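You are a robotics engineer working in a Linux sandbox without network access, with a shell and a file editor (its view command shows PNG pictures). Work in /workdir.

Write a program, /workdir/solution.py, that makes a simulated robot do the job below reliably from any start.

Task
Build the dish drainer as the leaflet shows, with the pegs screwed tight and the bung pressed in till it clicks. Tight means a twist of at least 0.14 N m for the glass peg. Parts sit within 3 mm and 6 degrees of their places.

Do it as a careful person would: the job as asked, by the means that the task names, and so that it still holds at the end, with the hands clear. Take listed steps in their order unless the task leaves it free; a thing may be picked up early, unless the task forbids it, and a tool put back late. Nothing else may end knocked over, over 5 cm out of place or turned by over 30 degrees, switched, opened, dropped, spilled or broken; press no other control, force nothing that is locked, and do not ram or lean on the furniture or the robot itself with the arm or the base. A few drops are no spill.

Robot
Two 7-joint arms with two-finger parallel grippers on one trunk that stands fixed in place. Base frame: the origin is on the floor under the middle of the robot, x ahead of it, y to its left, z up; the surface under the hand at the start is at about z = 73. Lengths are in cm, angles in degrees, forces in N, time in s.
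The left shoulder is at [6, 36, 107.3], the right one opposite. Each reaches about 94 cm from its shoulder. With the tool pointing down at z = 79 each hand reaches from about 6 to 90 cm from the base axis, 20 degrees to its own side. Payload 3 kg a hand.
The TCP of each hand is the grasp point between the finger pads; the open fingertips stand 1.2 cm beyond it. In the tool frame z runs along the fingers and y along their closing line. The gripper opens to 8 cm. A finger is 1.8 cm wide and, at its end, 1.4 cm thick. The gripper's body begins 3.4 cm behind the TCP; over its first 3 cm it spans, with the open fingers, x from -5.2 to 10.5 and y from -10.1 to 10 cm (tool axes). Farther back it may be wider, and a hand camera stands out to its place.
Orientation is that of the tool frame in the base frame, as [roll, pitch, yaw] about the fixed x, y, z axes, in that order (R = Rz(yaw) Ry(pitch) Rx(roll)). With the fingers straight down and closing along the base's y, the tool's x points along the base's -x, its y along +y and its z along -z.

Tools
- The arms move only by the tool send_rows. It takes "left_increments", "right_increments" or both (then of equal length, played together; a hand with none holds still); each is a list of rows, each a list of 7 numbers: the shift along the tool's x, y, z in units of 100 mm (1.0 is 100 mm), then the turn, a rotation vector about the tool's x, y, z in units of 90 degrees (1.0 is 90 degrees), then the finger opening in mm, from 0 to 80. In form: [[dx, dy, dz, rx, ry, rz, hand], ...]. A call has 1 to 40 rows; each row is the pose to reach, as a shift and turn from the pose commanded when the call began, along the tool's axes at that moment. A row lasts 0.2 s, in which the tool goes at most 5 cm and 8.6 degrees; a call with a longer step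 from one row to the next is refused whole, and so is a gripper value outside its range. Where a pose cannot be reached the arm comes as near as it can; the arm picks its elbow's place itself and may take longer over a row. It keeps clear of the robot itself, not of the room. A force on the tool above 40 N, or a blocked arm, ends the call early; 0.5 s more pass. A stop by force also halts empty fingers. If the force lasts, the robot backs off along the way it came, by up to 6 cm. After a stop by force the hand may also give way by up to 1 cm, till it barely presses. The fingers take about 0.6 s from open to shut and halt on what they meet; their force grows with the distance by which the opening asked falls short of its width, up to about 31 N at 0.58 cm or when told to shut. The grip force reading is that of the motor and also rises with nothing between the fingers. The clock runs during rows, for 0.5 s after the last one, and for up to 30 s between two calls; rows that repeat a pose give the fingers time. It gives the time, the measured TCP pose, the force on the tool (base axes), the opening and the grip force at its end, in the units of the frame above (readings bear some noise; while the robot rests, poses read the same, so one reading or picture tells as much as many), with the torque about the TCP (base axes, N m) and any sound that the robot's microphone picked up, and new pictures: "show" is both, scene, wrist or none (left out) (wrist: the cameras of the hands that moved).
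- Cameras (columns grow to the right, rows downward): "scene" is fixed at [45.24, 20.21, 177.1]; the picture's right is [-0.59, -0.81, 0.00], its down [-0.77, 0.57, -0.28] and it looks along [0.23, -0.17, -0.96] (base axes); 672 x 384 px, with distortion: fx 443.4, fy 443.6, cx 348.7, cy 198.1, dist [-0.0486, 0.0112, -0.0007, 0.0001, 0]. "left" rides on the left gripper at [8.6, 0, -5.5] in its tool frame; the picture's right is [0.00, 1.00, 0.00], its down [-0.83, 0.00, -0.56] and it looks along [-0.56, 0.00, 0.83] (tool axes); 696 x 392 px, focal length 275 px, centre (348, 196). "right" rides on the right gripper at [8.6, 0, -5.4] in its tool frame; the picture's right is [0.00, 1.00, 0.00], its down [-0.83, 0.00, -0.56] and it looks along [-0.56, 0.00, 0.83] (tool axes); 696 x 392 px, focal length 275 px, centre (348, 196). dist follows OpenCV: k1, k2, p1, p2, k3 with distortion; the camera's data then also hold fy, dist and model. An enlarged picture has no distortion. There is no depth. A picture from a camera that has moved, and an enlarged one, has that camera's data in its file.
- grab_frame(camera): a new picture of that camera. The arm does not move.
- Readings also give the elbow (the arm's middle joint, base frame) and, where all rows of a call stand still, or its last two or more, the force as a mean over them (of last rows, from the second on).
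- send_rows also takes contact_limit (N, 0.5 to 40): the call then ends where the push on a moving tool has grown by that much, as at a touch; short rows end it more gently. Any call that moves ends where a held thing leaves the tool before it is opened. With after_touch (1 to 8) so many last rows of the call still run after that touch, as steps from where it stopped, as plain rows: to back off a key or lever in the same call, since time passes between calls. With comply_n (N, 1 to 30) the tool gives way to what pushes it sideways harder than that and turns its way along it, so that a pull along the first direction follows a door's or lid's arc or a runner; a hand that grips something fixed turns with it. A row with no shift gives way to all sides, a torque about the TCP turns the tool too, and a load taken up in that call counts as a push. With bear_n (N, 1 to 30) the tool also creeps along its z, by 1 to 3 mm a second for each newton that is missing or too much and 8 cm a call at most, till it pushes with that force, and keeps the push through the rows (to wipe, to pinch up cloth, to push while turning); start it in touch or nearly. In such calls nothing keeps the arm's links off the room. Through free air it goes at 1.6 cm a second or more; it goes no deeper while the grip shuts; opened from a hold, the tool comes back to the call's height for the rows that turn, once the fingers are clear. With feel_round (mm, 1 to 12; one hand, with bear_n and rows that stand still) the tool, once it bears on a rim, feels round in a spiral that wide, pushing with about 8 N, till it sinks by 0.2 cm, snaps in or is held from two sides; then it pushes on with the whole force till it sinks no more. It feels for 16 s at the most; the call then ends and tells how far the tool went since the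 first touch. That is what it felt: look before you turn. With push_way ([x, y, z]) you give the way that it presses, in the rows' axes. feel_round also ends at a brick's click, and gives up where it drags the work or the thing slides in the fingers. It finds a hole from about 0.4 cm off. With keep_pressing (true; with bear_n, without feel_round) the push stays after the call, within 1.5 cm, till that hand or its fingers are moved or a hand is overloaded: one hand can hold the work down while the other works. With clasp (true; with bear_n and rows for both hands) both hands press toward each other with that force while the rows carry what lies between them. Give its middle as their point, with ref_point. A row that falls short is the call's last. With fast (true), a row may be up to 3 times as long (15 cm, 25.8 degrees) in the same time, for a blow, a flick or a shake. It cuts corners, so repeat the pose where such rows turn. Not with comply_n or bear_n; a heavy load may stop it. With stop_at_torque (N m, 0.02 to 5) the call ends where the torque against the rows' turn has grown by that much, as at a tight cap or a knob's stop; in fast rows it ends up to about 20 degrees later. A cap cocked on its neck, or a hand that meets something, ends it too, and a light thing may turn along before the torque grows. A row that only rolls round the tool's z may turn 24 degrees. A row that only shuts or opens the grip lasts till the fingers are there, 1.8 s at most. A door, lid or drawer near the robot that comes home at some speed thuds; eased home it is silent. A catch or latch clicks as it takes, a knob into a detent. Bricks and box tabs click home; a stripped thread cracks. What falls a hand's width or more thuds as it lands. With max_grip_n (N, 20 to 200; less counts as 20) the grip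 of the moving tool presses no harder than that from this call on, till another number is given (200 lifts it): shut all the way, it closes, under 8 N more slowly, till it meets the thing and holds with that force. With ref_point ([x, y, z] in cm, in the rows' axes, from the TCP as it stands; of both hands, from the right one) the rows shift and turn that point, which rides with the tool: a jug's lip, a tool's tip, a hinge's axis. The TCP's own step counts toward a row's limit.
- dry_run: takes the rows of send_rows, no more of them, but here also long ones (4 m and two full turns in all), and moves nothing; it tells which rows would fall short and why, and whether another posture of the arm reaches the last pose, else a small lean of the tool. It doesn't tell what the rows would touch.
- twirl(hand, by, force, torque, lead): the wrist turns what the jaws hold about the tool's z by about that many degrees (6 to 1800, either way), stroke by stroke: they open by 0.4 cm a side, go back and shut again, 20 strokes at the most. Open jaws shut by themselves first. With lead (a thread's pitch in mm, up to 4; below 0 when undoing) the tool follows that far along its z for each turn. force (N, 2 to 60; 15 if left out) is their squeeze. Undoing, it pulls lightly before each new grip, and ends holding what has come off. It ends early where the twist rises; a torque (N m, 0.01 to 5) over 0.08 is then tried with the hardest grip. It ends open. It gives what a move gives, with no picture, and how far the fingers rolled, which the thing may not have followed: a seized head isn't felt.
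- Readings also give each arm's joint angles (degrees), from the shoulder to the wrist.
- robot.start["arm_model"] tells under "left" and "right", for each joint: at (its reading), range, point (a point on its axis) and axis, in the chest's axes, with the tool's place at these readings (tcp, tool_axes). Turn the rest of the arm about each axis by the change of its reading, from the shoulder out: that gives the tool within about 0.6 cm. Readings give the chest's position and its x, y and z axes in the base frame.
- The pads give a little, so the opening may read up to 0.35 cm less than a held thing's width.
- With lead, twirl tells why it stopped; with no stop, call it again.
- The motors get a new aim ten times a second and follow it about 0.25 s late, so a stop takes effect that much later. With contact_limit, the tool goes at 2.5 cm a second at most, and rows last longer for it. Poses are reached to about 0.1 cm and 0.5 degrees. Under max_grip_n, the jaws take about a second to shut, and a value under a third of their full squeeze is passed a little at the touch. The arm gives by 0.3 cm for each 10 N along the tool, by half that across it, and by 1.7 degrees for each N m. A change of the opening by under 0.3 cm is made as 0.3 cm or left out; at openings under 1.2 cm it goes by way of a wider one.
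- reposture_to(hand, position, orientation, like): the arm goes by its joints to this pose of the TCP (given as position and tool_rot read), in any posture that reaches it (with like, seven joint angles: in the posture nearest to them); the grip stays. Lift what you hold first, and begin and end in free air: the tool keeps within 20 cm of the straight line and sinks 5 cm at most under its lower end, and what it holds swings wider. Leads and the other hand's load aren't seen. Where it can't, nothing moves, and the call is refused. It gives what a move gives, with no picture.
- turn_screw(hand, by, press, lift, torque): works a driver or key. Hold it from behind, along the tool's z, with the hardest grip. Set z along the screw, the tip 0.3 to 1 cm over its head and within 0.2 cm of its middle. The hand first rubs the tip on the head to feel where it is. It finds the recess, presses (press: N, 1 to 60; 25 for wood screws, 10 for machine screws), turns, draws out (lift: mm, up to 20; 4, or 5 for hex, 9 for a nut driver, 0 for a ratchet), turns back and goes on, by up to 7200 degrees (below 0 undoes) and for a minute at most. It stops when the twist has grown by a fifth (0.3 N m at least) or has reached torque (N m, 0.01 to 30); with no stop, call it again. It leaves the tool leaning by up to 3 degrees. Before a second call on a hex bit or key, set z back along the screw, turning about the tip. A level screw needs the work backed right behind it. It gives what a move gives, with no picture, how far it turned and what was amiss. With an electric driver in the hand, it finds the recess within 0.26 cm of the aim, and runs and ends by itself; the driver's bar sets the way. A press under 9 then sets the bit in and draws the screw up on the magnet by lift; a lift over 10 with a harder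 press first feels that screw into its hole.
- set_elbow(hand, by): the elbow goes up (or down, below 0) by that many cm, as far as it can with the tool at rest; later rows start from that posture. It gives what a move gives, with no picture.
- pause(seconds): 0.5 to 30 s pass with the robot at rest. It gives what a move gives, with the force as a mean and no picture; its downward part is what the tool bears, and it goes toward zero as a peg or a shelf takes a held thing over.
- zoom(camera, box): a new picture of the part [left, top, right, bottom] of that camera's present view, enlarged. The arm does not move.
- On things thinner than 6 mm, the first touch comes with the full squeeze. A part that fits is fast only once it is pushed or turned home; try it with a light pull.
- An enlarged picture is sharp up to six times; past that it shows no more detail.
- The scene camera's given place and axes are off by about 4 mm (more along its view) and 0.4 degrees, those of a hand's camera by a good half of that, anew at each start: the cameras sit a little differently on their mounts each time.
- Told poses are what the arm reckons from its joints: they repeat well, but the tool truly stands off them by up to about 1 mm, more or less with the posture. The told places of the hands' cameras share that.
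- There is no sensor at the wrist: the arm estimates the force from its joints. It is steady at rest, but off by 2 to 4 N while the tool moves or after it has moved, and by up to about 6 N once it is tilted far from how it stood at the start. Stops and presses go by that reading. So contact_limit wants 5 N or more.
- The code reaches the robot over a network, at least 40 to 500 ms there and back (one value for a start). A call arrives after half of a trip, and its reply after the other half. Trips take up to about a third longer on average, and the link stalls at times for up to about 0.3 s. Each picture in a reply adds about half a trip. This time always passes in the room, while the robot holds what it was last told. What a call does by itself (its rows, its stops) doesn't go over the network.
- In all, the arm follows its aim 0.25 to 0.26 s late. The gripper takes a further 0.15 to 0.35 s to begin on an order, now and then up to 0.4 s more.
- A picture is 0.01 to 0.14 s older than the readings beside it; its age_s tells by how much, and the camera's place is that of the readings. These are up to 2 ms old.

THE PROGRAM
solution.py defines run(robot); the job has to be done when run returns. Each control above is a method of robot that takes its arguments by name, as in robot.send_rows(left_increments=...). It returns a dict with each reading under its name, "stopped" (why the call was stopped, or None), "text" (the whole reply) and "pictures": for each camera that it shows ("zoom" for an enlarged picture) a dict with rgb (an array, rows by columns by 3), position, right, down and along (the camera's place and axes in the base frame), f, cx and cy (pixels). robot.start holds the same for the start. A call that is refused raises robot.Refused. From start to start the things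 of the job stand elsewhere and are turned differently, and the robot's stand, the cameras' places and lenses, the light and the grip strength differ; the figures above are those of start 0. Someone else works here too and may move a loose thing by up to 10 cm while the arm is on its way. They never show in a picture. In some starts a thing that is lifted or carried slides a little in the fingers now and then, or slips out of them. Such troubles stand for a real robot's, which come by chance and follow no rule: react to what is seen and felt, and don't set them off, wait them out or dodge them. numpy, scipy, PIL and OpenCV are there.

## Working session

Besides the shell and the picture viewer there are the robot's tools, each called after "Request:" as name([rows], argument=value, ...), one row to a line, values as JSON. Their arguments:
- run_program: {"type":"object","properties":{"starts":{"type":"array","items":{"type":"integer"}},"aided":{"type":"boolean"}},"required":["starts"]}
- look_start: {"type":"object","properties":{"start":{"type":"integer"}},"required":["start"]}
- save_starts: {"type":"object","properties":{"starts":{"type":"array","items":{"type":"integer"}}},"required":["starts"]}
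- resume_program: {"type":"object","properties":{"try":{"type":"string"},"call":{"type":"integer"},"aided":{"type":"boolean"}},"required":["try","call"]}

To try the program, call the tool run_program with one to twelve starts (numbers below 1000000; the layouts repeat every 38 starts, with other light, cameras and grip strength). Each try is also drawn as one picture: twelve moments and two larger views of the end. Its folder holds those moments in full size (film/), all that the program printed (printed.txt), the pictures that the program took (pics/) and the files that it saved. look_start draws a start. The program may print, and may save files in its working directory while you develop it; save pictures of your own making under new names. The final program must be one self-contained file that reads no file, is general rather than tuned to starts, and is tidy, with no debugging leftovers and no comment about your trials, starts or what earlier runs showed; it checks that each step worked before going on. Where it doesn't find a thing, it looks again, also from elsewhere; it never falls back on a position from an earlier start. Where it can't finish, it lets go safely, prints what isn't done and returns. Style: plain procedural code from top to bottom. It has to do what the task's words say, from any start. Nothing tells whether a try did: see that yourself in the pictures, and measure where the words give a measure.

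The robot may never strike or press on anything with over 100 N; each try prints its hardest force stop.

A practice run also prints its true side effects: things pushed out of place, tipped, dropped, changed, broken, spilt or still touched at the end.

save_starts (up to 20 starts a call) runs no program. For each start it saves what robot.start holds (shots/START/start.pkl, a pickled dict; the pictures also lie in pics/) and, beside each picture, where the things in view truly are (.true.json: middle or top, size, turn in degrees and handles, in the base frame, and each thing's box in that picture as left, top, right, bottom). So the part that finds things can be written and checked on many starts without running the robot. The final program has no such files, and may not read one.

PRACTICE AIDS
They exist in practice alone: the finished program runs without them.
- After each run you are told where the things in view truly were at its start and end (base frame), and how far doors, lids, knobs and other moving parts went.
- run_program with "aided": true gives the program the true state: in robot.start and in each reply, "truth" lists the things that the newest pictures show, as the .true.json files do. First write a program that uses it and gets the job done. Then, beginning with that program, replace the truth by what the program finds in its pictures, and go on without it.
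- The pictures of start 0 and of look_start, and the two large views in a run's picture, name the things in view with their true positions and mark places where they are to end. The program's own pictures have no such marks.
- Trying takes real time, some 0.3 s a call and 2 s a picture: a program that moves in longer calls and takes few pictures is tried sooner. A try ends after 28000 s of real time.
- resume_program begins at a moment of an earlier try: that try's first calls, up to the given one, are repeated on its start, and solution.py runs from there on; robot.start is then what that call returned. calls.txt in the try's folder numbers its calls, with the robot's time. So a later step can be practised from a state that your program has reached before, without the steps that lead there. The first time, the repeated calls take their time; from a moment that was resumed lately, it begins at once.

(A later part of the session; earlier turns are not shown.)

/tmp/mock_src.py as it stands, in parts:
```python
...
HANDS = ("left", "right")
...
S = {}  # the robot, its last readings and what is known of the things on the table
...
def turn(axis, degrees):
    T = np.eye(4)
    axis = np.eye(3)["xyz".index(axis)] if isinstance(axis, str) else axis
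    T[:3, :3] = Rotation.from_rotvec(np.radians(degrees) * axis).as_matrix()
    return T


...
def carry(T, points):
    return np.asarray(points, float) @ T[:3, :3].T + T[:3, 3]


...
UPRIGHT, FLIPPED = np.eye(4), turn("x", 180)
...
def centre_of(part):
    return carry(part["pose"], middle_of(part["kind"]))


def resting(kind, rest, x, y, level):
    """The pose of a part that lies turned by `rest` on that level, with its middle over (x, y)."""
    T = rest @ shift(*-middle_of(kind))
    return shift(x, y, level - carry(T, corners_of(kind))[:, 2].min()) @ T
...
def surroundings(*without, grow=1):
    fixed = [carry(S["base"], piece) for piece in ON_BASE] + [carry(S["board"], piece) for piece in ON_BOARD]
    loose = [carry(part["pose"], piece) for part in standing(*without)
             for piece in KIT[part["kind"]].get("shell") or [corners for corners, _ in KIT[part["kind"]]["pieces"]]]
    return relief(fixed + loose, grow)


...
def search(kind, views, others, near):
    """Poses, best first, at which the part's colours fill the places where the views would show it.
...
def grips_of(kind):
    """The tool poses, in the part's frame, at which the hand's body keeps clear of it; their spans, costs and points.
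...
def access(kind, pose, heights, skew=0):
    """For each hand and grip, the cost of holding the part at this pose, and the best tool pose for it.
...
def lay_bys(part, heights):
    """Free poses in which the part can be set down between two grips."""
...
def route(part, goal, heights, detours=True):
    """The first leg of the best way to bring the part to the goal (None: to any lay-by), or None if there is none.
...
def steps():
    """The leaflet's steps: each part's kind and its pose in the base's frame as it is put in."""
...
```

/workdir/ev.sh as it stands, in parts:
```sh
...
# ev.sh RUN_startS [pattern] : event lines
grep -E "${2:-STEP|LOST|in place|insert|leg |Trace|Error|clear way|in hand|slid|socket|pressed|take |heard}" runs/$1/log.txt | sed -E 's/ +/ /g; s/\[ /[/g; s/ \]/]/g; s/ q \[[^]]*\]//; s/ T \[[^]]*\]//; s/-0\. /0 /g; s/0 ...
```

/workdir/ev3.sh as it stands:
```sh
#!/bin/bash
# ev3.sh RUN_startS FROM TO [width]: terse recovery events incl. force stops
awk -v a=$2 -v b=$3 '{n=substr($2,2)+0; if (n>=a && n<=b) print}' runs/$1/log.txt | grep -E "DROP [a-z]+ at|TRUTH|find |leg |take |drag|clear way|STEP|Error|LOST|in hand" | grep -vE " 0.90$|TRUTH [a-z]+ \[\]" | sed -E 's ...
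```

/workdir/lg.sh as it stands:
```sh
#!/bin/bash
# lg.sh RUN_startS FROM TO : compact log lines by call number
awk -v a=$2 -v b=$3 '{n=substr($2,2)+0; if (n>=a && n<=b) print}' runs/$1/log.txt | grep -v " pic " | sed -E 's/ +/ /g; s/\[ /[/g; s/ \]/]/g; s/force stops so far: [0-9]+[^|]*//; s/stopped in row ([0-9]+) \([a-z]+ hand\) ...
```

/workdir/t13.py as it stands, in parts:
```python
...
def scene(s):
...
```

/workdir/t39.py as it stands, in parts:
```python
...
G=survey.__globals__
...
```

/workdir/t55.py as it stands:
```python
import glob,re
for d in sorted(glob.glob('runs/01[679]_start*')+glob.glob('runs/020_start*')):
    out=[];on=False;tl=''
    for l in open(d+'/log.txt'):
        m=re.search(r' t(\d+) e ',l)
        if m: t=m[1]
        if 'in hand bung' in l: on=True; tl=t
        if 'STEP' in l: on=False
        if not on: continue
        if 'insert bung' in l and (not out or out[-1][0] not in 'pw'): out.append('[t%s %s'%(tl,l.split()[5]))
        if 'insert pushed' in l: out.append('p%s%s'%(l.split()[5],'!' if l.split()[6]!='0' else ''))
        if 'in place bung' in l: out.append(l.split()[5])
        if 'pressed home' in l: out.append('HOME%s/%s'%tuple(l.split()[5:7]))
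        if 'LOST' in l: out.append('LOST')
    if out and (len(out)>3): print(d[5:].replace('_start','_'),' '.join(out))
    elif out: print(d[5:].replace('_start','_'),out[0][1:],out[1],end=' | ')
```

```bash
cd /workdir; cat t13.py; cat > t56.py <<'EOF'
from t13 import *
def load(d,cp,s=0):
    scene(s); c=pickle.load(open(f'{d}/cp_{cp}.pkl','rb'))
    for k in ('parts','base','board'): S[k]=c[k]
if __name__=='__main__':
    load('runs/020_start139','s10')
    for p in S['parts']: print(p['kind'],p['fitted'],None if p['pose'] is None else (centre_of(p),p['pose'][:3,2]))
    p=[p for p in S['parts'] if p['kind']=='bung'][0]
    p['pose']=resting('bung',FLIPPED,69.4,-33.5,73.0)
    goal=S['base']@steps()[11][1]
    H=surroundings(p)
    print(route(p,goal,H)); print(np.isfinite(access('bung',goal,H)[0]).sum(), len(lay_bys(p,H)))
    for T in lay_bys(p,H): print(T[:3,3],T[:3,2],np.isfinite(access('bung',T,H)[0]).sum())
EOF
python3 t56.py | cut -c1-200
```

```text
from t10 import *
def scene(s):
    r=R(); r.start=pickle.load(open(f'shots/{s}/start.pkl','rb')); wake(r); S['logfile']='-'
    tr=truth(s); pg=[t['centre'] for t in tr if 'peg' in t['name']]; B=np.array([min(c[0] for c in pg)+10.5,pg[0][1]+33.5,74]); S['board']=S['base']=shift(*B)
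    P=[('peg',shift(*B+(-10.5+5.8*k,-33.5,0))) for k in range(4)]+[('hoop',shift(*B+(8,21.6+3.2*k,.4))) for k in range(5)]+[('divider',shift(*B+(-7.3,22.8,0))@turn('z',90))]
    for t in tr:
        for k in ('rail','bung','holder'):
            if k in t['name']:
                tilt=t['tilt'] if t['tilt']>80 else 0
                rest=turn('z',t['yaw']+(90 if k=='holder' else 0))@turn('x' if k=='rail' else 'y',180 if tilt>150 else 90 if tilt else 0)
                P.append((k,shift(*t['centre'])@rest@shift(*-middle_of(k))))
    S['parts']=[{'kind':k,'pose':T} for k,T in P]
def goals():
    B=S['base']
    return [('rail',B@shift(x,3.5,1.6)@turn('z',90)) for x in (5.5,-5.5)]+[('peg',B@shift(x,y,3.6)) for x in (5.5,-5.5) for y in STUD_Y]+[('hoop',B@shift(0,3.5+y,2.1)) for y in HOOP_HOLES]+[('bung',B@shift(*DRAIN[:2],.8)),('holder',B@shift(*FRAME,.8)),('divider',B@shift(*FRAME,1.1)@turn('z',90))]
def desc(T): return 'y%.0f/%.0f'%(heading(-T[:3,0]),angle(-UP,T[:3,2]))
if __name__=='__main__':
  for s in map(int,sys.argv[1:]):
    scene(s); t0=time.time(); out=[]
    for kind,goal in goals():
        ps=[p for p in S['parts'] if p['kind']==kind and not p.get('done')]
        if not ps: continue
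        p=min(ps,key=lambda p:(p['pose'][1,3]*(-1 if kind=='rail' else 1)+p['pose'][0,3]*.01)); o=kind[:3]+':'
        for k in range(5):
            leg=route(p,goal,surroundings(p))
            if leg is None:
                o+='NONE'
                if kind=='rail':
                    leg=route(p,goal,surroundings(*[q for q in S['parts'] if q['kind']=='peg'],p)); o+='(ok w/o pegs)' if leg else ''
                break
            G=leg['grip']; o+='%s[%.1f %s>%s s%.1f] '%(leg['hand'][0],leg['cost'],desc(leg['take']),desc(leg['leave']),carry(G,(0,0,.3))[0])
            if leg['last']: break
            p['pose']=leg['leave']@inv(G)
        p['pose']=goal; p['done']=1; out.append(o)
    print(s,S['base'][:2,3],'%.0fs'%(time.time()-t0),'; '.join(out))
rail True (array([72.09, 12.08, 76.58]), array([-0., -0.,  1.]))
rail True (array([61.09, 12.18, 76.58]), array([-0., -0.,  1.]))
peg True (array([72.18, 22.38, 81.88]), array([-0., -0.,  1.]))
peg True (array([61.01,  1.88, 81.88]), array([-0., -0.,  1.]))
peg True (array([61.18, 22.48, 81.88]), array([-0., -0.,  1.]))
peg True (array([72.01,  1.79, 81.88]), array([-0., -0.,  1.]))
hoop True (array([66.62, 15.33, 80.44]), array([-0., -0.,  1.]))
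hoop True (array([66.54,  5.73, 80.44]), array([-0., -0.,  1.]))
hoop True (array([66.57,  8.93, 80.44]), array([-0., -0.,  1.]))
hoop True (array([66.59, 12.13, 80.44]), array([-0., -0.,  1.]))
hoop False None
bung False (array([ 69.39, -33.56,  74.14]), array([ 0.,  0., -1.]))
holder False (array([41.52,  8.52, 77.48]), array([0., 0., 1.]))
divider False (array([59.19, 31.31, 79.2 ]), array([0., 0., 1.]))
None
141 54
[45.52  0.52 73.  ] [0. 0. 1.] 220
[45.53 16.52 73.  ] [0. 0. 1.] 244
[46.52 -7.48 73.  ] [0. 0. 1.] 363
[46.53 24.52 73.  ] [0. 0. 1.] 367
[38.52  0.52 73.  ] [0. 0. 1.] 181
[38.53 16.52 73.  ] [0. 0. 1.] 229
[45.33  0.52 73.1 ] [0.17 0.   0.98] 176
[45.34 16.52 73.1 ] [0.17 0.   0.98] 213
[45.38  0.39 73.1 ] [0.12 0.12 0.98] 162
[45.39 16.39 73.1 ] [0.12 0.12 0.98] 223
[45.52  0.33 73.1 ] [0.   0.17 0.98] 176
[45.53 16.33 73.1 ] [0.   0.17 0.98] 254
[45.66  0.39 73.1 ] [-0.12  0.12  0.98] 211
[45.66 16.39 73.1 ] [-0.12  0.12  0.98] 186
[45.71  0.52 73.1 ] [-0.17  0.    0.98] 220
[45.72 16.52 73.1 ] [-0.17  0.    0.98] 223
[45.66  0.66 73.1 ] [-0.12 -0.12  0.98] 186
[45.66 16.66 73.1 ] [-0.12 -0.12  0.98] 219
[45.52  0.71 73.1 ] [-0.   -0.17  0.98] 226
[45.53 16.71 73.1 ] [-0.   -0.17  0.98] 224
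[45.38  0.66 73.1 ] [ 0.12 -0.12  0.98] 205
[45.39 16.66 73.1 ] [ 0.12 -0.12  0.98] 208
[44.42  0.52 74.2 ] [1. 0. 0.] 36
[44.43 16.52 74.2 ] [1. 0. 0.] 38
[44.74 -0.26 74.2 ] [0.71 0.71 0.  ] 4
[44.75 15.74 74.2 ] [0.71 0.71 0.  ] 138
[45.52 -0.58 74.2 ] [0. 1. 0.] 101
[45.53 15.42 74.2 ] [0. 1. 0.] 154
[46.3  -0.26 74.2 ] [-0.71  0.71  0.  ] 139
[46.31 15.74 74.2 ] [-0.71  0.71  0.  ] 4
[46.62  0.52 74.2 ] [-1.  0.  0.] 16
[46.63 16.52 74.2 ] [-1.  0.  0.] 20
[46.3  1.3 74.2] [-0.71 -0.71  0.  ] 4
[46.31 17.3  74.2 ] [-0.71 -0.71  0.  ] 119
[45.52  1.62 74.2 ] [-0. -1.  0.] 103
[45.53 17.62 74.2 ] [-0. -1.  0.] 124
[44.74  1.3  74.2 ] [ 0.71 -0.71  0.  ] 143
[44.75 17.3  74.2 ] [ 0.71 -0.71  0.  ] 4
[44.46  0.52 74.68] [ 0.97  0.   -0.26] 44
[44.47 16.52 74.68] [ 0.97  0.   -0.26] 47
[44.77 -0.23 74.68] [ 0.68  0.68 -0.26] 0
[44.78 15.77 74.68] [ 0.68  0.68 -0.26] 164
[45.52 -0.54 74.68] [ 0.    0.97 -0.26] 120
[45.53 15.46 74.68] [ 0.    0.97 -0.26] 174
[46.27 -0.23 74.68] [-0.68  0.68 -0.26] 143
[46.28 15.77 74.68] [-0.68  0.68 -0.26] 2
[46.58  0.52 74.68] [-0.97  0.   -0.26] 16
[46.59 16.52 74.68] [-0.97  0.   -0.26] 20
[46.27  1.27 74.68] [-0.68 -0.68 -0.26] 2
[46.28 17.27 74.68] [-0.68 -0.68 -0.26] 140
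[45.52  1.58 74.68] [-0.   -0.97 -0.26] 119
[45.53 17.58 74.68] [-0.   -0.97 -0.26] 138
[44.77  1.27 74.68] [ 0.68 -0.68 -0.26] 172
[44.78 17.27 74.68] [ 0.68 -0.68 -0.26] 0
```

```bash
cd /workdir; grep -E "bung" runs/019_start25/log.txt | cut -c1-200 | head -20; grep -E "find bung" runs/020_start139/log.txt | head -3; cat t42.py
```

```text
21.3 #22 find bung 1.81 [ 69.3  -33.25  74.04] [-0.  0. -1.] yaw 145.8
937.7 #306 find bung 2.13 [ 69.26 -33.3   74.22] [ 0.01 -0.01 -1.  ] yaw 68.1
937.7 #306 leg bung right 45.5 False [ 69.45 -33.04  74.87 -36.32  26.8    0.    52.87] [ 45.9   16.18  74.85  21.21  21.21  -0.   135.  ]
964.7 #309 take bung right q0.91 [ 0.11  0.04  0.01  0.04  0.01 -0.83] [ 69.34 -33.21  75.31]
976.2 #315 in hand bung q0.69 [ 0.06 -0.    0.05 -0.01  0.41 -0.01]
993.6 #327 find bung 2.36 [45.61 16.22 74.13] [-0.72  0.69  0.  ] yaw 52.1
993.6 #327 leg bung right 19.4 True [ 44.84  16.92  74.71 -34.78 -39.03   0.   135.01] [ 61.17  -3.08  76.98  27.53  25.47  -0.   132.77]
1022.2 #330 take bung right q1.00 [ 0.    0.07  0.36  0.29  0.07 -0.  ] [46.1  15.66 74.12]
1034.3 #337 in hand bung q0.95 [ 0.13 -0.    0.15  0.02 -0.05 -0.01]
1048.6 #342 in hand bung q0.86 [ 0.02 -0.    0.01  0.02  0.11 -0.01]
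1052.0 #344 insert bung short 0.67 of 0.8
1058.8 #348 in place bung q0.88 [-0.01 -0.08  0.03  0.52 -0.32  0.  ]
1058.8 #348 STEP 11 bung
25.5 #21 find bung 1.70 [ 69.39 -33.56  74.14] [ 0.  0. -1.] yaw -177.2
808.5 #387 find bung 2.10 [ 69.45 -33.5   74.03] [ 0.01  0.   -1.  ] yaw -113.5
853.0 #400 find bung 1.98 [ 69.84 -33.5   74.1 ] [ 0.  0. -1.] yaw -66.4
from t13 import *
scene(19); S['logfile']='/dev/null'
S['parts']=[]
def cover(Bx,By,skews):
    S['board']=shift(Bx,By,74); S['base']=shift(Bx-(4.6 if Bx>75 else 0),By,74)
    H=surroundings(); G=relief([carry(S['board'],p) for p in ON_BOARD])
    rng=np.random.default_rng(0)
    for y in (-24,-28,-32,-36,-39.5,-41,-43,-47,-53):
        row=[]
        for x in (8,12,14,15.5,17.3,18,19,20):
            c=''
            for rest in (UPRIGHT,FLIPPED)+tuple(turn('z',a)@turn('y',90) for a in (0,30,60,90,120,150)):
                lv=74 if (x<16 and y>-38) else 73
                pose=resting('bung',rest,Bx+x,By+y,lv)
                if headroom(G,carry(pose,corners_of('bung')))<-.05: c+=' '; continue
                m=carry(pose,middle_of('bung'))
                for k,skew in enumerate(skews):
                    P=shift(*m)@turn('z',skew)@shift(*-m)@pose
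                    if np.isfinite(access('bung',P,H)[0]).any(): c+=str(abs(skew)//10) if skew else '.'; break
                    if abs(pose[2,2])>.9: c+='X'; break
                else: c+='X'
            row.append(c)
        print('%6.1f'%y,'|'.join(row),flush=True)
if __name__=='__main__':
    t0=time.time()
    cover(float(sys.argv[1]),float(sys.argv[2]),(0,-10,10,-20,20,-30,30,-40,40)); print(time.time()-t0)
```

```bash
cd /workdir; cat > t57.py <<'EOF'
from t56 import *
load('runs/020_start139','s10'); S['logfile']='/dev/null'
S['parts']=[p for p in S['parts'] if p['kind']!='holder']
p=[p for p in S['parts'] if p['kind']=='bung'][0]
p['pose']=resting('bung',FLIPPED,69.4,-33.5,73.0)
H=surroundings(p); G,sp,gc,_=grips_of('bung')
c0,t0=access('bung',p['pose'],H)
sl=np.degrees(np.arctan2(G[:,0,2],-G[:,2,2]))
for h in (0,1):
    print(HANDS[h],sorted(set(np.round(sl[np.isfinite(c0[h])]).astype(int))))
for x,y in [(-21,-8),(-21,8),(-20,0),(-20,-16),(-20,16),(-28,-8),(-28,8),(-20,-28),(-20,28),(-8,-26),(0,-28),(-5,-45)]:
    row=[]
    for yaw in range(0,360,22):
        q=carry(S['board'],(x,y,0))
        T=resting('bung',turn('z',yaw)@turn('y',105),q[0],q[1],73.0 if x<-15 or y<-39 else 74)
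        c,_=access('bung',T,H); v=np.min(c+c0+gc); row.append('%3.0f'%v if v<np.inf else '  .')
    print((x,y),' '.join(row),flush=True)
EOF
python3 t57.py | cut -c1-200
```

```text
left []
right [np.int64(-172), np.int64(-165), np.int64(-158), np.int64(-150), np.int64(135), np.int64(142), np.int64(150), np.int64(158), np.int64(165), np.int64(172), np.int64(180)]
(-21, -8)   .   .   .   .  12  11  11  11   .   .   .  12  10  10  11  11   .
(-21, 8)  11  12  14  14  12  11  11   .   .   .   .  13   .  11  10  11  11
(-20, 0)   .  13  11  12  12  11   .   .   .   .   .  12   .  10  11  11  11
(-20, -16)   .   .   .   .  14  14  14  10  10   .   .   .   .  11  11  11   .
(-20, 16)  11  11   .   .  11  10   .   .   .   .   .   .   .   .   .  10  11
(-28, -8)   .   .   .   .   .  12  11  11  10   9   9   9  10  10  11  11   .
(-28, 8)  11  13  14  11  12  11  11  11  10   9  10  11  11  10  10  11  11
(-20, -28)   .   .   .   .   .   .   .   .   9   9   9  10  11  11  11   .   .
(-20, 28)   .   .   .   .   .   .   .   .   .   .   .   .   .   .   .   .   .
(-8, -26)  13  12  12  14   .   .   .  10   9   9   9  10  10  11  11   .  14
(0, -28)  14  14  12   .   .   .   .  10  10  11  15   9  10  11  11   .  14
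(-5, -45)   .  14   .   .   .   .   .   .   9   9  10  10  11  11   .   .   .
```

```bash
cd /workdir; ./ev3.sh 020_start120 60 260 | head -50; ls runs/020_start120/*.pkl | xargs -n1 basename | tr '\n' ' '; echo; ./ev3.sh 020_start123 0 900 | grep -E "holder|STEP" | tail -22;  ls runs/020_start123/*.pkl | xargs -n1 basename | tr '\n' ' '
```

```text
#64 in hand rail q0.8
#68 leg rail R 5.4 True [45.4 11.5 74.4 0 0 0 90] [60.6 7.3 77.0 0 0 0 90.2]
#71 take rail R q0.9 [45.2 11.5 72.9]
#78 in hand rail q0.9
#87 STEP 1 rail True
#87 leg peg R 4.1 True [73.2 -29.8 81.4 0 0 0 12.1] [71.4 -2.8 85.4 0 0 0 30.2]
#90 take peg R q0.9 [73.2 -29.9 73.9]
#96 in hand peg q0.8
#104 STEP 2 peg True
#104 leg peg R 8.5 False [55.9 -29.9 81.4 -0.2 7.5 0 1.9] [46.4 -12.4 80.4 -3.7 6.5 0 30]
#106 take peg R q0.9 [55.8 -29.9 73.9]
#111 DROP peg at 7.9 [52.1 -22.9 84]
#113 LOST peg None
#119 find peg 1.6 [40.8 -30.5 73.8] [-0.7 0.7 0] yaw 45.3
#119 TRUTH peg [([40.9,-30.4,73.9],-135.0,90)]
#119 TRUTH peg [([40.9,-30.4,73.9],-135.0,90)]
#125 find peg 1.4 [40.9 -30.5 73.8] [-0.7 0.7 0] yaw 45.7
#125 TRUTH peg [([40.9,-30.4,73.9],-135.0,90)]
#125 TRUTH peg [([40.9,-30.4,73.9],-135.0,90)]
#134 TRUTH peg [([40.9,-30.4,73.9],-135.0,90)]
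#134 leg peg R 8.5 False [67.5 -29.9 81.4 -1.7 7.3 0 13.0] [46.4 -12.4 80.4 -3.7 6.5 0 30]
#137 take peg R q0.9 [67.4 -29.9 73.9]
#143 in hand peg q0.9
#147 leg peg L 4.0 True [46.4 -12.4 80.4 0 0 0 -45] [71.5 17.6 85.4 0 0 0 -14.7]
#150 take peg L q0.8 [46.4 -12.3 72.9]
#156 in hand peg q0.9
#162 STEP 3 peg True
#166 find peg 1.7 [40.9 -30.6 73.8] [-0.7 0.7 0] yaw -134.5
#166 TRUTH peg [([40.9,-30.4,73.9],-135.0,90)]
#166 TRUTH peg [([40.9,-30.4,73.9],-135.0,90)]
#172 find peg 1.4 [40.9 -30.5 73.8] [-0.7 0.7 0] yaw 45.5
#172 TRUTH peg [([40.9,-30.4,73.9],-135.0,90)]
#172 TRUTH peg [([40.9,-30.4,73.9],-135.0,90)]
#179 find peg 1.2 [40.8 -30.5 73.8] [-0.7 0.7 0] yaw -134.3
#179 TRUTH peg [([40.9,-30.4,73.9],-135.0,90)]
#179 TRUTH peg [([40.9,-30.4,73.9],-135.0,90)]
#179 leg peg R 4.2 True [61.7 -29.9 81.4 0 0 0 8.6] [60.7 -2.8 85.4 0 0 0 30.1]
#181 take peg R q0.9 [61.6 -29.9 73.9]
#187 in hand peg q0.8
#193 STEP 4 peg True
#195 find peg 1.7 [40.9 -30.6 73.8] [-0.7 0.7 -0] yaw -134.3
#195 TRUTH peg [([40.9,-30.4,73.9],-135.0,90)]
#195 TRUTH peg [([40.9,-30.4,73.9],-135.0,90)]
#199 find peg 1.7 [40.9 -30.5 73.8] [-0.7 0.7 0] yaw -134.6
#199 TRUTH peg [([40.9,-30.4,73.9],-135.0,90)]
#199 TRUTH peg [([40.9,-30.4,73.9],-135.0,90)]
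#206 find peg 1.2 [40.8 -30.5 73.8] [-0.7 0.7 0] yaw -134.4
#206 TRUTH peg [([40.9,-30.4,73.9],-135.0,90)]
#206 TRUTH peg [([40.9,-30.4,73.9],-135.0,90)]
#206 STEP 5 peg False
cp_d113.pkl cp_d231.pkl cp_d270.pkl cp_d307.pkl cp_d416.pkl cp_d501.pkl cp_d545.pkl cp_ready.pkl cp_s0.pkl cp_s1.pkl cp_s10.pkl cp_s11.pkl cp_s12.pkl cp_s13.pkl cp_s2.pkl cp_s3.pkl cp_s4.pkl cp_s5.pkl cp_s6.pkl cp_s7.pkl cp_s8.pkl cp_s9.pkl 
#228 STEP 4 peg True
#256 STEP 5 peg True
#271 STEP 6 hoop True
#292 leg holder L 5.5 True [64.9 45.5 82.3 0 0 0 -80.1] [51.5 8.5 81.3 0 0 0 -90.0]
#295 take holder L q0.8 [64.9 45.5 73.9]
#301 in hand holder q0.8
#320 STEP 7 hoop True
#335 STEP 8 hoop True
#388 STEP 9 hoop True
#388 STEP 10 hoop False
#563 STEP 11 bung True
#563 leg holder R 5.4 True [51.5 8.5 81.3 0 0 0 89.9] [75.1 -3.4 83.0 0 0 0 0.4]
#566 take holder R q0.7 [51.6 8.0 72.9]
#572 DROP holder at 10.7 [51.5 7.9 96.2]
#574 LOST holder None
#581 find holder 1.7 [55.9 8.0 75.7] [-0.9 0.2 -0] yaw -101.4
#581 TRUTH holder [([55.9,8.0,75.8],168.0,90)]
#588 find holder 1.6 [55.9 8.0 75.7] [0.9 -0.1 -0] yaw 78.9
#588 TRUTH holder [([55.9,8.0,75.8],168.0,90)]
#588 drag holder inf L [0 3 0]
#588 drag holder inf L [0 3 0]
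#588 STEP 12 holder False
cp_d202.pkl cp_d280.pkl cp_d344.pkl cp_d404.pkl cp_d574.pkl cp_ready.pkl cp_s0.pkl cp_s1.pkl cp_s10.pkl cp_s11.pkl cp_s12.pkl cp_s2.pkl cp_s3.pkl cp_s4.pkl cp_s5.pkl cp_s6.pkl cp_s7.pkl cp_s8.pkl cp_s9.pkl 
```

```bash
cd /workdir; ./lg.sh 020_start120 193 207 200; cat > t58.py <<'EOF'
from t56 import *
load('runs/020_start120','s4'); S['logfile']='-'
for p in S['parts']: print(p['kind'],p['fitted'],None if p['pose'] is None else (centre_of(p),p['pose'][:3,2]))
EOF
python3 t58.py | grep peg
```

```text
344.1 #193 base q1.00 [0.11 -0.17 -0.01 0 0 0.17] [-0.23 0.18 0.01 0 0 0.15]
344.1 #193 in place peg q0.79 [0.01 -0.01 0.18 0.2 0.13 0.01]
344.1 #193 STEP 4 peg True
344.1 #193 CHECKPOINT s4 call 193
346.2 #194 r 6 [31.31 -16.68 105.78] y-55 t0 e [0 0.1 0.09] [-0.3 0.2 -0] F [-0.4 0.1 0.3] w 8.0 fast=True 
346.2 #195 find peg 1.77 [40.95 -30.64 73.86] [-0.72 0.7 -0] yaw -134.3
346.2 #195 TRUTH peg [([40.9, -30.4, 73.9], -135.0, 90)]
346.2 #195 TRUTH peg [([40.9, -30.4, 73.9], -135.0, 90)]
348.7 #196 r 3 [35.15 -15.94 99.88] y-55 t0 e [0.01 -0.01 -0.01] [0.1 -0.2 0] F [-1. -0.1 1.2] w 8.0 fast=True 
351.4 #198 r 10 [37.73 -27.81 99.73] y14 t0 e [-2.47 11.25 -0.16] [0.2 0.4 -65.8] F [-0.8 -0.8 -0.9] w 8.0 fast=True the right forearm leant on something, up to 38 N | stopped in row 6 (right hand): t
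351.4 #199 find peg 1.72 [40.92 -30.56 73.86] [-0.71 0.7 0] yaw -134.6
351.4 #199 TRUTH peg [([40.9, -30.4, 73.9], -135.0, 90)]
351.4 #199 TRUTH peg [([40.9, -30.4, 73.9], -135.0, 90)]
354.6 #200 r 0 [37.72 -27.8 99.73] y14 t0 e [0 0 0] [0 0 0] F [-0.3 -1.5 -1.2] w 8.0 set_elbow right hand out of reach, approached as far as the arm can: row 1
356.6 #201 r 7 [64.21 -13.79 99.87] y-80 t0 e [-0.06 0.02 -0.02] [0.2 0 -0.1] F [-0.3 -2.1 -0.2] w 8.0 fast=True 
358.7 #203 r 7 [53.76 -26.43 99.95] y0 t0 e [0.11 -0.03 0.06] [-0.2 0 0.2] F [0.8 -0.4 1.7] w 8.0 fast=True 
360.9 #205 r 7 [64.14 -39.14 99.93] y80 t0 e [-0.06 -0.09 0.04] [0.2 -0.2 -0.1] F [-0.8 -0.7 -0.4] w 8.0 fast=True 
360.9 #206 find peg 1.24 [40.87 -30.52 73.86] [-0.71 0.7 0] yaw -134.4
360.9 #206 TRUTH peg [([40.9, -30.4, 73.9], -135.0, 90)]
360.9 #206 TRUTH peg [([40.9, -30.4, 73.9], -135.0, 90)]
360.9 #206 STEP 5 peg False
360.9 #206 CHECKPOINT s5 call 206
365.3 #207 r 7 [53.04 -39.32 102.95] y-0 t0 e [0.04 0.12 0.01] [-0.1 0 -0.3] F [-1. -1.1 0.6] w 8.0 fast=True 
365.3 #207 leg hoop left 4.2 True [74.5 34.78 83.03 0 0 0 0.08] [66.23 0.84 84.68 0 0 0 0.16]
peg False None
peg True (array([71.68, 17.56, 81.85]), array([ 0., -0.,  1.]))
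peg True (array([60.74, -3.08, 81.85]), array([ 0., -0.,  1.]))
peg True (array([71.74, -3.04, 81.85]), array([ 0., -0.,  1.]))
```

```bash
cd /workdir; grep -E " #(194|196|198|200) " runs/020_start120/log.txt | cut -c1-520; grep -h "leant" runs/0{16,17,18,19,20}_*/log.txt | cut -c1-330 | sed -E 's/ +/ /g' | head; grep -l "leant" runs/0{16,17,18,19,20}_*/log.txt
```

```text
346.2 #194    r 6 [ 31.31 -16.68 105.78] y-55 t0 e [-0.    0.1   0.09] [-0.3  0.2 -0. ] F [-0.4  0.1  0.3] T [0.1  0.03 0.1 ] w 8.0 q [ 42 -42  -4 158  -3  64  95  -5 -46 136] fast=True 
348.7 #196    r 3 [ 35.15 -15.94  99.88] y-55 t0 e [ 0.01 -0.01 -0.01] [ 0.1 -0.2  0. ] F [-1.  -0.1  1.2] T [ 0.06 -0.07  0.19] w 8.0 q [ 40 -29  -6 159  -4  50  92   0 -42 139] fast=True 
351.4 #198    r 10 [ 37.73 -27.81  99.73] y14 t0 e [-2.47 11.25 -0.16] [  0.2   0.4 -65.8] F [-0.8 -0.8 -0.9] T [ 0.16 -0.21  0.03] w 8.0 q [ 40 -38 -27 163 -20  54  16  -2 -48 137] fast=True the right forearm leant on something, up to 38 N | stopped in row 6 (right hand): the arm was blocked (forearm on something outside); the commanded pose is now the measured one
354.6 #200    r 0 [ 37.72 -27.8   99.73] y14 t0 e [0. 0. 0.] [0. 0. 0.] F [-0.3 -1.5 -1.2] T [ 0.21 -0.14  0.1 ] w 8.0 q [ 34 -37 -21 163 -15  53  12  -3 -46 137] set_elbow right hand out of reach, approached as far as the arm can: row 1
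233.5 #124 r 10 [ 39.06 -33.88 99.84] y50 t0 e [-1.14 5.18 -0.05] [ 0.4 0.1 -29.7] F [-0.9 -0.9 0.5] T [ 0.04 -0.1 -0.05] w 8.0 q [ 33 -39 -31 162 -23 55 -29 -4 -47 136] fast=True the right forearm leant on something, up to 24 N | stopped in row 9 (right hand): the arm was blocked (forearm on something outside); the 
351.4 #198 r 10 [ 37.73 -27.81 99.73] y14 t0 e [-2.47 11.25 -0.16] [ 0.2 0.4 -65.8] F [-0.8 -0.8 -0.9] T [ 0.16 -0.21 0.03] w 8.0 q [ 40 -38 -27 163 -20 54 16 -2 -48 137] fast=True the right forearm leant on something, up to 38 N | stopped in row 6 (right hand): the arm was blocked (forearm on something outside); the 
1314.3 #664 r 10 [ 38.93 -32.6 99.81] y44 t0 e [-1.4 6.19 -0.06] [ 0.5 0.2 -36.5] F [-0.3 0.9 0.2] T [-0.08 0.03 0.09] w 7.95 q [ 37 -39 -33 162 -24 55 -19 -3 -48 136] fast=True the right forearm leant on something, up to 29 N | stopped in row 8 (right hand): the arm was blocked (forearm on something outside); th
1319.5 #666 r 0 [ 38.9 -32.59 99.85] y44 t0 e [0. 0. 0.] [0. 0. 0.] F [0. 0.4 0.3] T [-0.03 0.09 0.12] w 7.95 q [ 20 -35 -15 162 -10 52 -30 -4 -42 138] set_elbow right hand out of reach, approached as far as the arm can: row 1 | the right forearm leant on something, up to 15 N
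1432.8 #724 r 10 [ 40.11 -38.79 99.51] y81 t1 e [-0.22 0. -0.36] [-0.3 0.6 0.8] F [-0.3 -0.8 0.2] T [0.07 0.06 0.03] w 7.99 q [ 30 -37 -36 160 -26 55 -66 -3 -47 137] fast=True the right forearm leant on something, up to 70 N | stopped in row 10 (right hand): the arm was blocked (forearm on something outside); the com
1581.6 #793 r 10 [ 39.21 -34.29 99.72] y53 t0 e [-1.12 4.5 -0.15] [ 0.4 0.1 -27. ] F [ 0.1 -0.5 0.1] T [0.14 0.06 0.06] w 7.99 q [ 35 -39 -34 162 -25 55 -31 -3 -48 136] fast=True the right forearm leant on something, up to 29 N | stopped in row 9 (right hand): the arm was blocked (forearm on something outside); the c
1586.1 #795 r 0 [ 39.2 -34.23 99.73] y53 t0 e [0. 0. 0.] [0. 0. 0.] F [ 0. 0.2 -0.4] T [ 0.08 0.05 -0.07] w 7.99 q [ 21 -35 -19 162 -14 52 -39 -4 -43 138] set_elbow right hand out of reach, approached as far as the arm can: row 1 | the right forearm leant on something, up to 11 N
1007.5 #467 r 4 [ 58.91 -26.54 82.99] y79 t31 e [-0.04 -0.05 0.1 ] [-0.7 -0.2 -0.4] F [ 0.2 -0.9 1.6] T [ 0.06 -0.08 -0.08] w 3.56 q [ -35 31 50 134 71 -4 -142 27 -43 132] fast=True the right forearm leant on something, up to 49 N | stopped in row 4 (right hand): the arm was blocked (forearm on something outsi
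1061.6 #489 r 5 [ 47.91 -23.79 99.63] y-2 t1 e [ 0.19 0.81 -0.47] [-0.6 -0.1 -2. ] F [-1.4 -0.2 1.3] T [ 0.04 -0.13 -0.08] w 8.01 q [ 62 -18 -45 145 -18 50 32 9 -43 139] fast=True the right forearm leant on something, up to 133 N | stopped in row 5 (right hand): the arm was blocked (forearm on something outside); the c
1216.9 #507 r 7 [ 70.8 -37.48 85.53] y73 t0 e [-0.31 0.49 -0.04] [-0.4 0.2 -6.9] F [-0.2 -1.3 0.5] T [ 0.2 -0.1 0.07] w 7.98 q [-21 35 22 104 -18 44 -63 30 -42 129] fast=True the right forearm leant on something, up to 45 N | stopped in row 7 (right hand): the arm was blocked (forearm on something outside); the co
runs/020_start120/log.txt
runs/020_start121/log.txt
runs/020_start123/log.txt
runs/020_start139/log.txt
```

```bash
cd /workdir; for s in 120 121 123 139; do echo "== $s $(grep -m1 'calibrated' runs/020_start$s/log.txt | sed -E 's/.*base//')"; grep -B3 "leant" runs/020_start$s/log.txt | grep -E "   [rl] " | sed -E 's/ +/ /g; s/ e \[[^]]*\] \[[^]]*\]//; s/ F \[[^]]*\] T \[[^]]*\]//; s/\| stopped.*//; s/right hand out of reach, approached as far as the arm can//' | cut -c1-200; done
```

```text
== 120  [66.43  3.57 73.91 -0.    0.01 -0.03] 0.9887482419127989
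229.1 #121 r 10 [ 35.11 -15.96 99.77] y-55 t0 w 8.0 q [ 14 -31 21 159 14 51 79 -4 -35 138] fast=True 
230.5 #123 r 0 [ 35.13 -15.99 99.77] y-55 t0 w 8.0 q [ 30 -29 5 159 3 50 87 -2 -39 139] set_elbow : row 1
233.5 #124 r 10 [ 39.06 -33.88 99.84] y50 t0 w 8.0 q [ 33 -39 -31 162 -23 55 -29 -4 -47 136] fast=True the right forearm leant on something, up to 24 N 
348.7 #196 r 3 [ 35.15 -15.94 99.88] y-55 t0 w 8.0 q [ 40 -29 -6 159 -4 50 92 0 -42 139] fast=True 
351.4 #198 r 10 [ 37.73 -27.81 99.73] y14 t0 w 8.0 q [ 40 -38 -27 163 -20 54 16 -2 -48 137] fast=True the right forearm leant on something, up to 38 N 
== 121  [66.52  3.43 73.98  0.01  0.01 -0.41] 0.9899280575539569
1308.7 #661 r 0 [ 49.38 -27.84 99.85] y80 t0 w 7.95 q [ 46 -15 -35 144 -11 50 -61 8 -40 140] set_elbow : row 1
1311.5 #662 r 10 [ 35.2 -16.19 99.83] y-55 t0 w 7.95 q [ 32 -29 3 159 2 50 88 -1 -40 139] fast=True 
1314.3 #664 r 10 [ 38.93 -32.6 99.81] y44 t0 w 7.95 q [ 37 -39 -33 162 -24 55 -19 -3 -48 136] fast=True the right forearm leant on something, up to 29 N 
1319.5 #666 r 0 [ 38.9 -32.59 99.85] y44 t0 w 7.95 q [ 20 -35 -15 162 -10 52 -30 -4 -42 138] set_elbow : row 1 | the right forearm leant on something, up to 15 N
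1424.9 #721 r 0 [ 48.85 -29.68 99.89] y80 t0 w 7.99 q [ 37 -16 -28 145 -10 49 -64 7 -40 140] set_elbow : row 1
1427.7 #722 r 10 [ 35.18 -16.23 99.92] y-55 t0 w 7.99 q [ 24 -30 10 159 7 50 84 -3 -38 139] fast=True 
1432.8 #724 r 10 [ 40.11 -38.79 99.51] y81 t1 w 7.99 q [ 30 -37 -36 160 -26 55 -66 -3 -47 137] fast=True the right forearm leant on something, up to 70 N 
1577.2 #790 r 6 [ 35.12 -16.29 99.93] y-55 t0 w 7.99 q [ 14 -31 21 159 14 52 78 -4 -36 138] fast=True 
1579.0 #792 r 0 [ 35.13 -16.28 99.95] y-55 t0 w 7.99 q [ 29 -30 5 159 3 51 86 -2 -40 139] set_elbow : row 1
1581.6 #793 r 10 [ 39.21 -34.29 99.72] y53 t0 w 7.99 q [ 35 -39 -34 162 -25 55 -31 -3 -48 136] fast=True the right forearm leant on something, up to 29 N 
1586.1 #795 r 0 [ 39.2 -34.23 99.73] y53 t0 w 7.99 q [ 21 -35 -19 162 -14 52 -39 -4 -43 138] set_elbow : row 1 | the right forearm leant on something, up to 11 N
== 123  [76.51  8.48 73.97 -0.   -0.01 -0.15] 0.9899569583931134
1007.5 #467 r 4 [ 58.91 -26.54 82.99] y79 t31 w 3.56 q [ -35 31 50 134 71 -4 -142 27 -43 132] fast=True the right forearm leant on something, up to 49 N 
1055.4 #486 r 0 [ 58.94 -25.5 83.03] y65 t27 w 2.97 q [ 11 24 9 130 93 1 -137 26 -31 133] set_elbow : row 1
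1058.5 #487 r 10 [ 53.54 -14.45 100.09] y-55 t0 w 8.01 q [ 68 1 -43 129 0 51 79 14 -32 139] fast=True 
1061.6 #489 r 5 [ 47.91 -23.79 99.63] y-2 t1 w 8.01 q [ 62 -18 -45 145 -18 50 32 9 -43 139] fast=True the right forearm leant on something, up to 133 N 
== 139  [66.6   8.47 74.04  0.   -0.01 -0.04] 0.985632183908046
1211.4 #504 r 0 [ 70.71 -32.07 85.55] y-80 t0 w 7.98 q [ 5 33 -1 105 1 42 82 30 -34 129] set_elbow : row 1
1213.4 #505 r 6 [ 68.47 -35.19 85.58] y-0 t0 w 7.98 q [-11 30 12 111 -9 40 7 29 -39 131] fast=True 
1216.9 #507 r 7 [ 70.8 -37.48 85.53] y73 t0 w 7.98 q [-21 35 22 104 -18 44 -63 30 -42 129] fast=True the right forearm leant on something, up to 45 N 
```

```bash
cd /workdir; cat > t59.py <<'EOF'
import glob,re,sys,numpy as np
for d in sorted(glob.glob('runs/01[3-9]_start*')+glob.glob('runs/02*_start*')):
    try: L=open(d+'/log.txt').read().split('\n')
    except: continue
    By=None; best=[]
    for l in L:
        if 'calibrated' in l and By is None: By=float(l.split('base')[1].replace('[',' ').split()[1])
    if By is None: continue
    for l in L:
        m=re.search(r'#(\d+) +r \d+ \[(.*?)\] (y\S+ t\S+).* q \[(.*?)\]',l)
        if m:
            q=[int(x) for x in m[4].split()]
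            best.append((q[8]-(By-63.5),m[1],[round(float(x)) for x in m[2].split()],m[3],q[7:],'LEANT' if 'leant' in l else ''))
    best.sort()
    if best[0][0]<float(sys.argv[1]): print(d[5:],'By%.1f'%By,*['%.1f #%s %s %s %s %s;'%b for b in best[:2]])
EOF
python3 t59.py 16.2
```

```text
013_start13 By3.5 12.0 #87 [43, -18, 94] y145 t16 [12, -48, 137] LEANT; 22.0 #22 [53, -39, 103] y-0 t0 [8, -38, 140] ;
013_start3 By8.6 11.9 #288 [43, -25, 100] y0 t0 [4, -43, 139] ; 12.9 #266 [43, -25, 100] y0 t0 [3, -42, 139] ;
014_start1 By-1.5 12.0 #69 [52, -12, 90] y134 t60 [32, -53, 118] ; 15.0 #129 [53, -44, 103] y0 t0 [8, -50, 136] ;
016_start9 By8.5 16.0 #298 [64, -32, 87] y80 t0 [26, -39, 133] ; 16.0 #300 [64, -32, 87] y80 t0 [26, -39, 133] ;
017_start13 By3.5 15.0 #385 [80, -40, 78] y48 t23 [35, -45, 119] ; 16.0 #383 [80, -40, 83] y48 t23 [34, -44, 122] ;
017_start3 By8.6 13.9 #567 [53, -35, 103] y-0 t0 [9, -41, 140] ; 16.9 #206 [53, -34, 103] y-0 t0 [8, -38, 140] ;
017_start9 By8.6 16.0 #223 [53, -34, 103] y0 t0 [8, -39, 140] ; 16.0 #428 [53, -34, 103] y0 t0 [9, -39, 140] ;
019_start21 By8.5 16.0 #367 [53, -34, 103] y-0 t0 [9, -39, 140] ; 17.0 #332 [84, -35, 93] y55 t0 [37, -38, 119] ;
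019_start22 By8.5 15.0 #263 [78, -35, 86] y80 t0 [34, -40, 123] ; 16.0 #337 [53, -35, 103] y-0 t0 [8, -39, 140] ;
019_start25 By8.6 12.9 #305 [69, -37, 86] y80 t0 [29, -42, 130] ; 15.9 #307 [69, -37, 86] y80 t0 [29, -39, 130] ;
019_start28 By3.5 15.0 #306 [80, -39, 82] y45 t23 [34, -45, 122] ; 15.0 #308 [80, -39, 78] y45 t23 [35, -45, 119] ;
019_start29 By8.5 16.0 #308 [85, -29, 90] y80 t15 [37, -39, 117] ; 17.0 #310 [85, -29, 90] y79 t15 [37, -38, 117] ;
020_start120 By3.6 11.9 #198 [38, -28, 100] y14 t0 [-2, -48, 137] LEANT; 12.9 #124 [39, -34, 100] y50 t0 [-4, -47, 136] LEANT;
020_start121 By3.4 12.1 #664 [39, -33, 100] y44 t0 [-3, -48, 136] LEANT; 12.1 #751 [40, -39, 100] y80 t0 [-3, -48, 136] ;
020_start123 By8.5 12.0 #467 [59, -27, 83] y79 t31 [27, -43, 132] LEANT; 12.0 #489 [48, -24, 100] y-2 t1 [9, -43, 139] LEANT;
020_start135 By8.5 16.0 #601 [86, -33, 86] y80 t15 [38, -39, 114] ; 16.0 #703 [53, -34, 103] y0 t0 [9, -39, 140] ;
020_start139 By8.5 13.0 #386 [69, -37, 86] y80 t0 [29, -42, 130] ; 13.0 #423 [70, -38, 86] y80 t0 [29, -42, 129] ;
```

```bash
cd /workdir; python3 t55.py 2>&1 | cut -c1-200 | tail -50; ./lg.sh 020_start128 418 440 210
```

```text
016_1 t14 0.83 p-0.02! | 016_11 [t36 0.68 p0.21 q0.91 HOME0.06/1
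016_13 [t8 0.83 p0.46 q0.76 HOME0.18/1
016_14 [t30 0.75 p0.58 q0.78 HOME0.07/1
016_16 t0 0.69 p0.02! | 016_17 t60 0.89 p0.09! | 016_18 [t52 1.04 p0.74 p0.70 p0.77 q0.52 HOME0.11/1
016_6 [t38 0.68 p0.68 p0.66 p0.63 q0.75 HOME0.09/1
016_7 t0 0.74 p0.06! | 016_9 t8 0.73 p0.03! | 017_0 t0 0.80 p0.12! | 017_10 [t0 0.74 p0.68 p0.59 q0.65 HOME0.77/0 [t15 0.80 p0.78 p0.02! q0.73
017_13 t37 0.69 p0.01! | 017_15 [t53 0.65 p0.15 q0.53 HOME0.12/1
017_17 [t60 1.28 p1.26 p0.48! q0.55
017_19 [t38 0.62 p0.45 q0.88 HOME0.03/1
017_2 [t30 0.97 p0.79 p0.75 p0.78 q0.84 HOME0.19/1
017_3 t8 0.89 p0.02! | 017_4 t8 0.71 p0.01! | 017_5 [t37 0.66 p0.49 q0.87 HOME0.07/1
017_8 [t37 0.68 p0.31 q0.88 HOME0.06/1
017_9 t8 0.77 p0.08! | 019_20 t8 0.71 p-0.03! | 019_21 [t23 0.84 p0.35 q0.30 q0.69 q0.84 q0.80 HOME0.03/1
019_22 [t38 0.64 p0.39 q0.61 HOME0.05/1
019_23 t0 0.76 p0.05! | 019_24 t0 0.89 p0.09! | 019_25 t38 0.67 p-0.03! | 019_26 t8 0.79 p-0.01! | 019_27 t60 0.58 p-0.09! | 019_28 [t53 0.91 p0.54 q0.60 HOME0.14/1
019_29 [t22 0.78 p0.49 q0.92 HOME0.09/1
019_30 t38 0.69 p0.11! | 019_31 t0 0.90 p0.03! | 020_114 t0 0.81 p-0.04! | 020_115 [t37 0.69 p0.57 q0.53 HOME0.04/1
020_116 [t30 0.77 p0.36 q0.90 HOME0.05/1
020_119 [t38 0.60 p0.46 q0.86 HOME0.05/1
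020_120 [t37 0.73 p0.55 q0.89 HOME0.05/1
020_123 [t52 0.99 p0.50 q0.30 q0.31 q0.41 q0.36 [t45 0.72 p0.13! q0.42 q0.76 q0.88 q0.77
020_125 [t37 0.67 p0.53 q0.88 HOME0.05/1
020_128 [t30 0.73 p0.72 p0.68 p0.68 q0.24 q0.22 q0.20 q0.22
020_135 t15 0.85 p0.07! | 
769.2 #418 take bung right q0.92 [0.01 -0.02 0.03 0.03 -0.03 1.54] [92.14 -27.1 73.9]
770.4 #419 r 2 [90.42 -27.47 78.42] y9 t30 e [0.09 -0.08 0.01] [-0.4 0.2 -0.1] F [0 2.1 -0.9] w 3.57 
772.2 #420 r 6 [91.75 -27.12 75.81] y8 t31 e [-0.08 0.03 -0.01] [0.2 -0.2 -0.1] F [-2. 0.1 1.5] w 3.57 contact=8 
773.5 #421 r 1 [91.75 -27.11 75.81] y8 t31 e [0 0.01 0] [0 0 0] F [-2.1 -0.2 0.5] w 2.19 
774.9 #422 r 4 [91.78 -27.13 78.81] y8 t31 e [0.03 -0.02 0] [0 0.1 -0] F [-0.5 -0.8 -1.5] w 2.19 
781.7 #423 r 30 [68.91 -14.36 79.] y135 t30 e [-0.01 -0.04 -0.02] [0 0 0.2] F [0.1 -0.1 -1.8] w 2.24 
781.7 #424 in hand bung q1.00 [-0.04 0.01 -0.01 -0.01 0.44 -0.01]
781.7 #424 base q0.40 [0.08 -0.01 -0.02 0 0 0.06] [-1.88 -0.49 0.07 0 0 -0.38]
781.7 #424 socket q1.00 [0.09 -0.16 0 0 0 -0]
782.9 #425 r 2 [69.04 -14.43 77.86] y135 t30 e [0.01 0.06 0.07] [-0.3 -0.3 0.2] F [0.1 1.6 -1.7] w 2.28 
784.4 #426 r 11 [69.02 -14.46 77.42] y135 t30 e [-0.02 -0.03 1.13] [0 0 -0] F [0.2 3.3 -0.9] w 2.28 contact=7 TOUCH 5
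784.4 #426 insert bung short 0.73 of 0.8
787.3 #427 r 19 [69.07 -14.47 77.41] y135 t30 e [0.05 -0.01 2.27] [-0.1 0.1 0.1] F [-1.8 1.1 1.2] w 2.28 contact=27 TOUCH 12
787.3 #427 insert pushed short 0.72 0
792.6 #428 r 24 [69.05 -14.46 77.4] y134 t31 e [0 0.02 -0.01] [0.2 0.2 -0.3] F [-1.7 0.8 6.4] w 2.28 bear_n=6 
793.6 #429 r 1 [69.03 -14.46 77.41] y134 t31 e [-0.02 0 -0.17] [0 -0.1 -0.1] F [2. 1.7 1.1] w 2.26 
793.6 #429 insert wiggled short 0.72
793.6 #429 insert bung short 0.72 of 0.8
796.4 #430 r 19 [69.13 -14.43 77.37] y134 t31 e [0.1 0.03 2.23] [-0.1 0.1 0.1] F [0.5 1.9 3.5] w 2.3 contact=27 TOUCH 11
796.4 #430 insert pushed short 0.68 0
801.8 #431 r 24 [69.04 -14.48 77.38] y135 t31 e [-0.04 -0.02 0.01] [0.1 -0.1 0.2] F [-0.1 -1. 4.9] w 2.3 bear_n=6 
802.5 #432 r 1 [69.04 -14.48 77.38] y135 t31 e [0 0 -0.12] [0.1 -0.1 -0.2] F [0.8 -0.6 2.8] w 2.3 
802.5 #432 insert wiggled short 0.69
802.5 #432 insert bung short 0.69 of 0.8
805.4 #433 r 19 [69.09 -14.46 77.37] y135 t31 e [0.05 0.02 2.23] [-0.1 0.1 0.1] F [1.2 0.3 1.] w 2.3 contact=27 TOUCH 12
805.4 #433 insert pushed short 0.68 0
806.8 #434 r 1 [69.08 -14.45 77.34] y135 t31 e [-0.01 0.01 -0.03] [-0.1 0.1 0.1] F [0.2 0.2 -3.] w 3.59 
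808.1 #435 r 4 [69.95 -15.53 84.83] y135 t31 e [-0.2 0 -0.09] [0 0 -0] F [-0.5 1. -2.4] w 3.59 
808.1 #436 base q0.84 [0 -0.09 0.01 0 0 0.18] [-1.96 -0.56 0.1 0 0 -0.26]
808.1 #436 in place bung q0.24 [0 0 -0.11 -0.02 -0.1 -0]
809.6 #437 r 0 [69.98 -15.52 84.86] y135 t31 e [0 0 0] [0 0 0] F [-0.1 -0.1 -1.8] w 3.59 set_elbow right hand out of reach, approached as far as the arm can: row 1
813.0 #438 r 14 [59.92 -1.96 95.91] y-0 t8 e [0.01 -0.05 0.02] [-0.2 0.2 -0] F [-0.5 0.3 -2.4] w 3.59 fast=True 
813.0 #439 find base q0.71 [74.71 -1.86 73.96 0 0 0.06]
815.1 #440 r 5 [66.33 -10.28 89.58] y-55 t0 e [0.04 -0.08 -0.03] [0 -0.1 -0.2] F [-0.7 -0.9 -2.2] w 7.96 fast=True 
```

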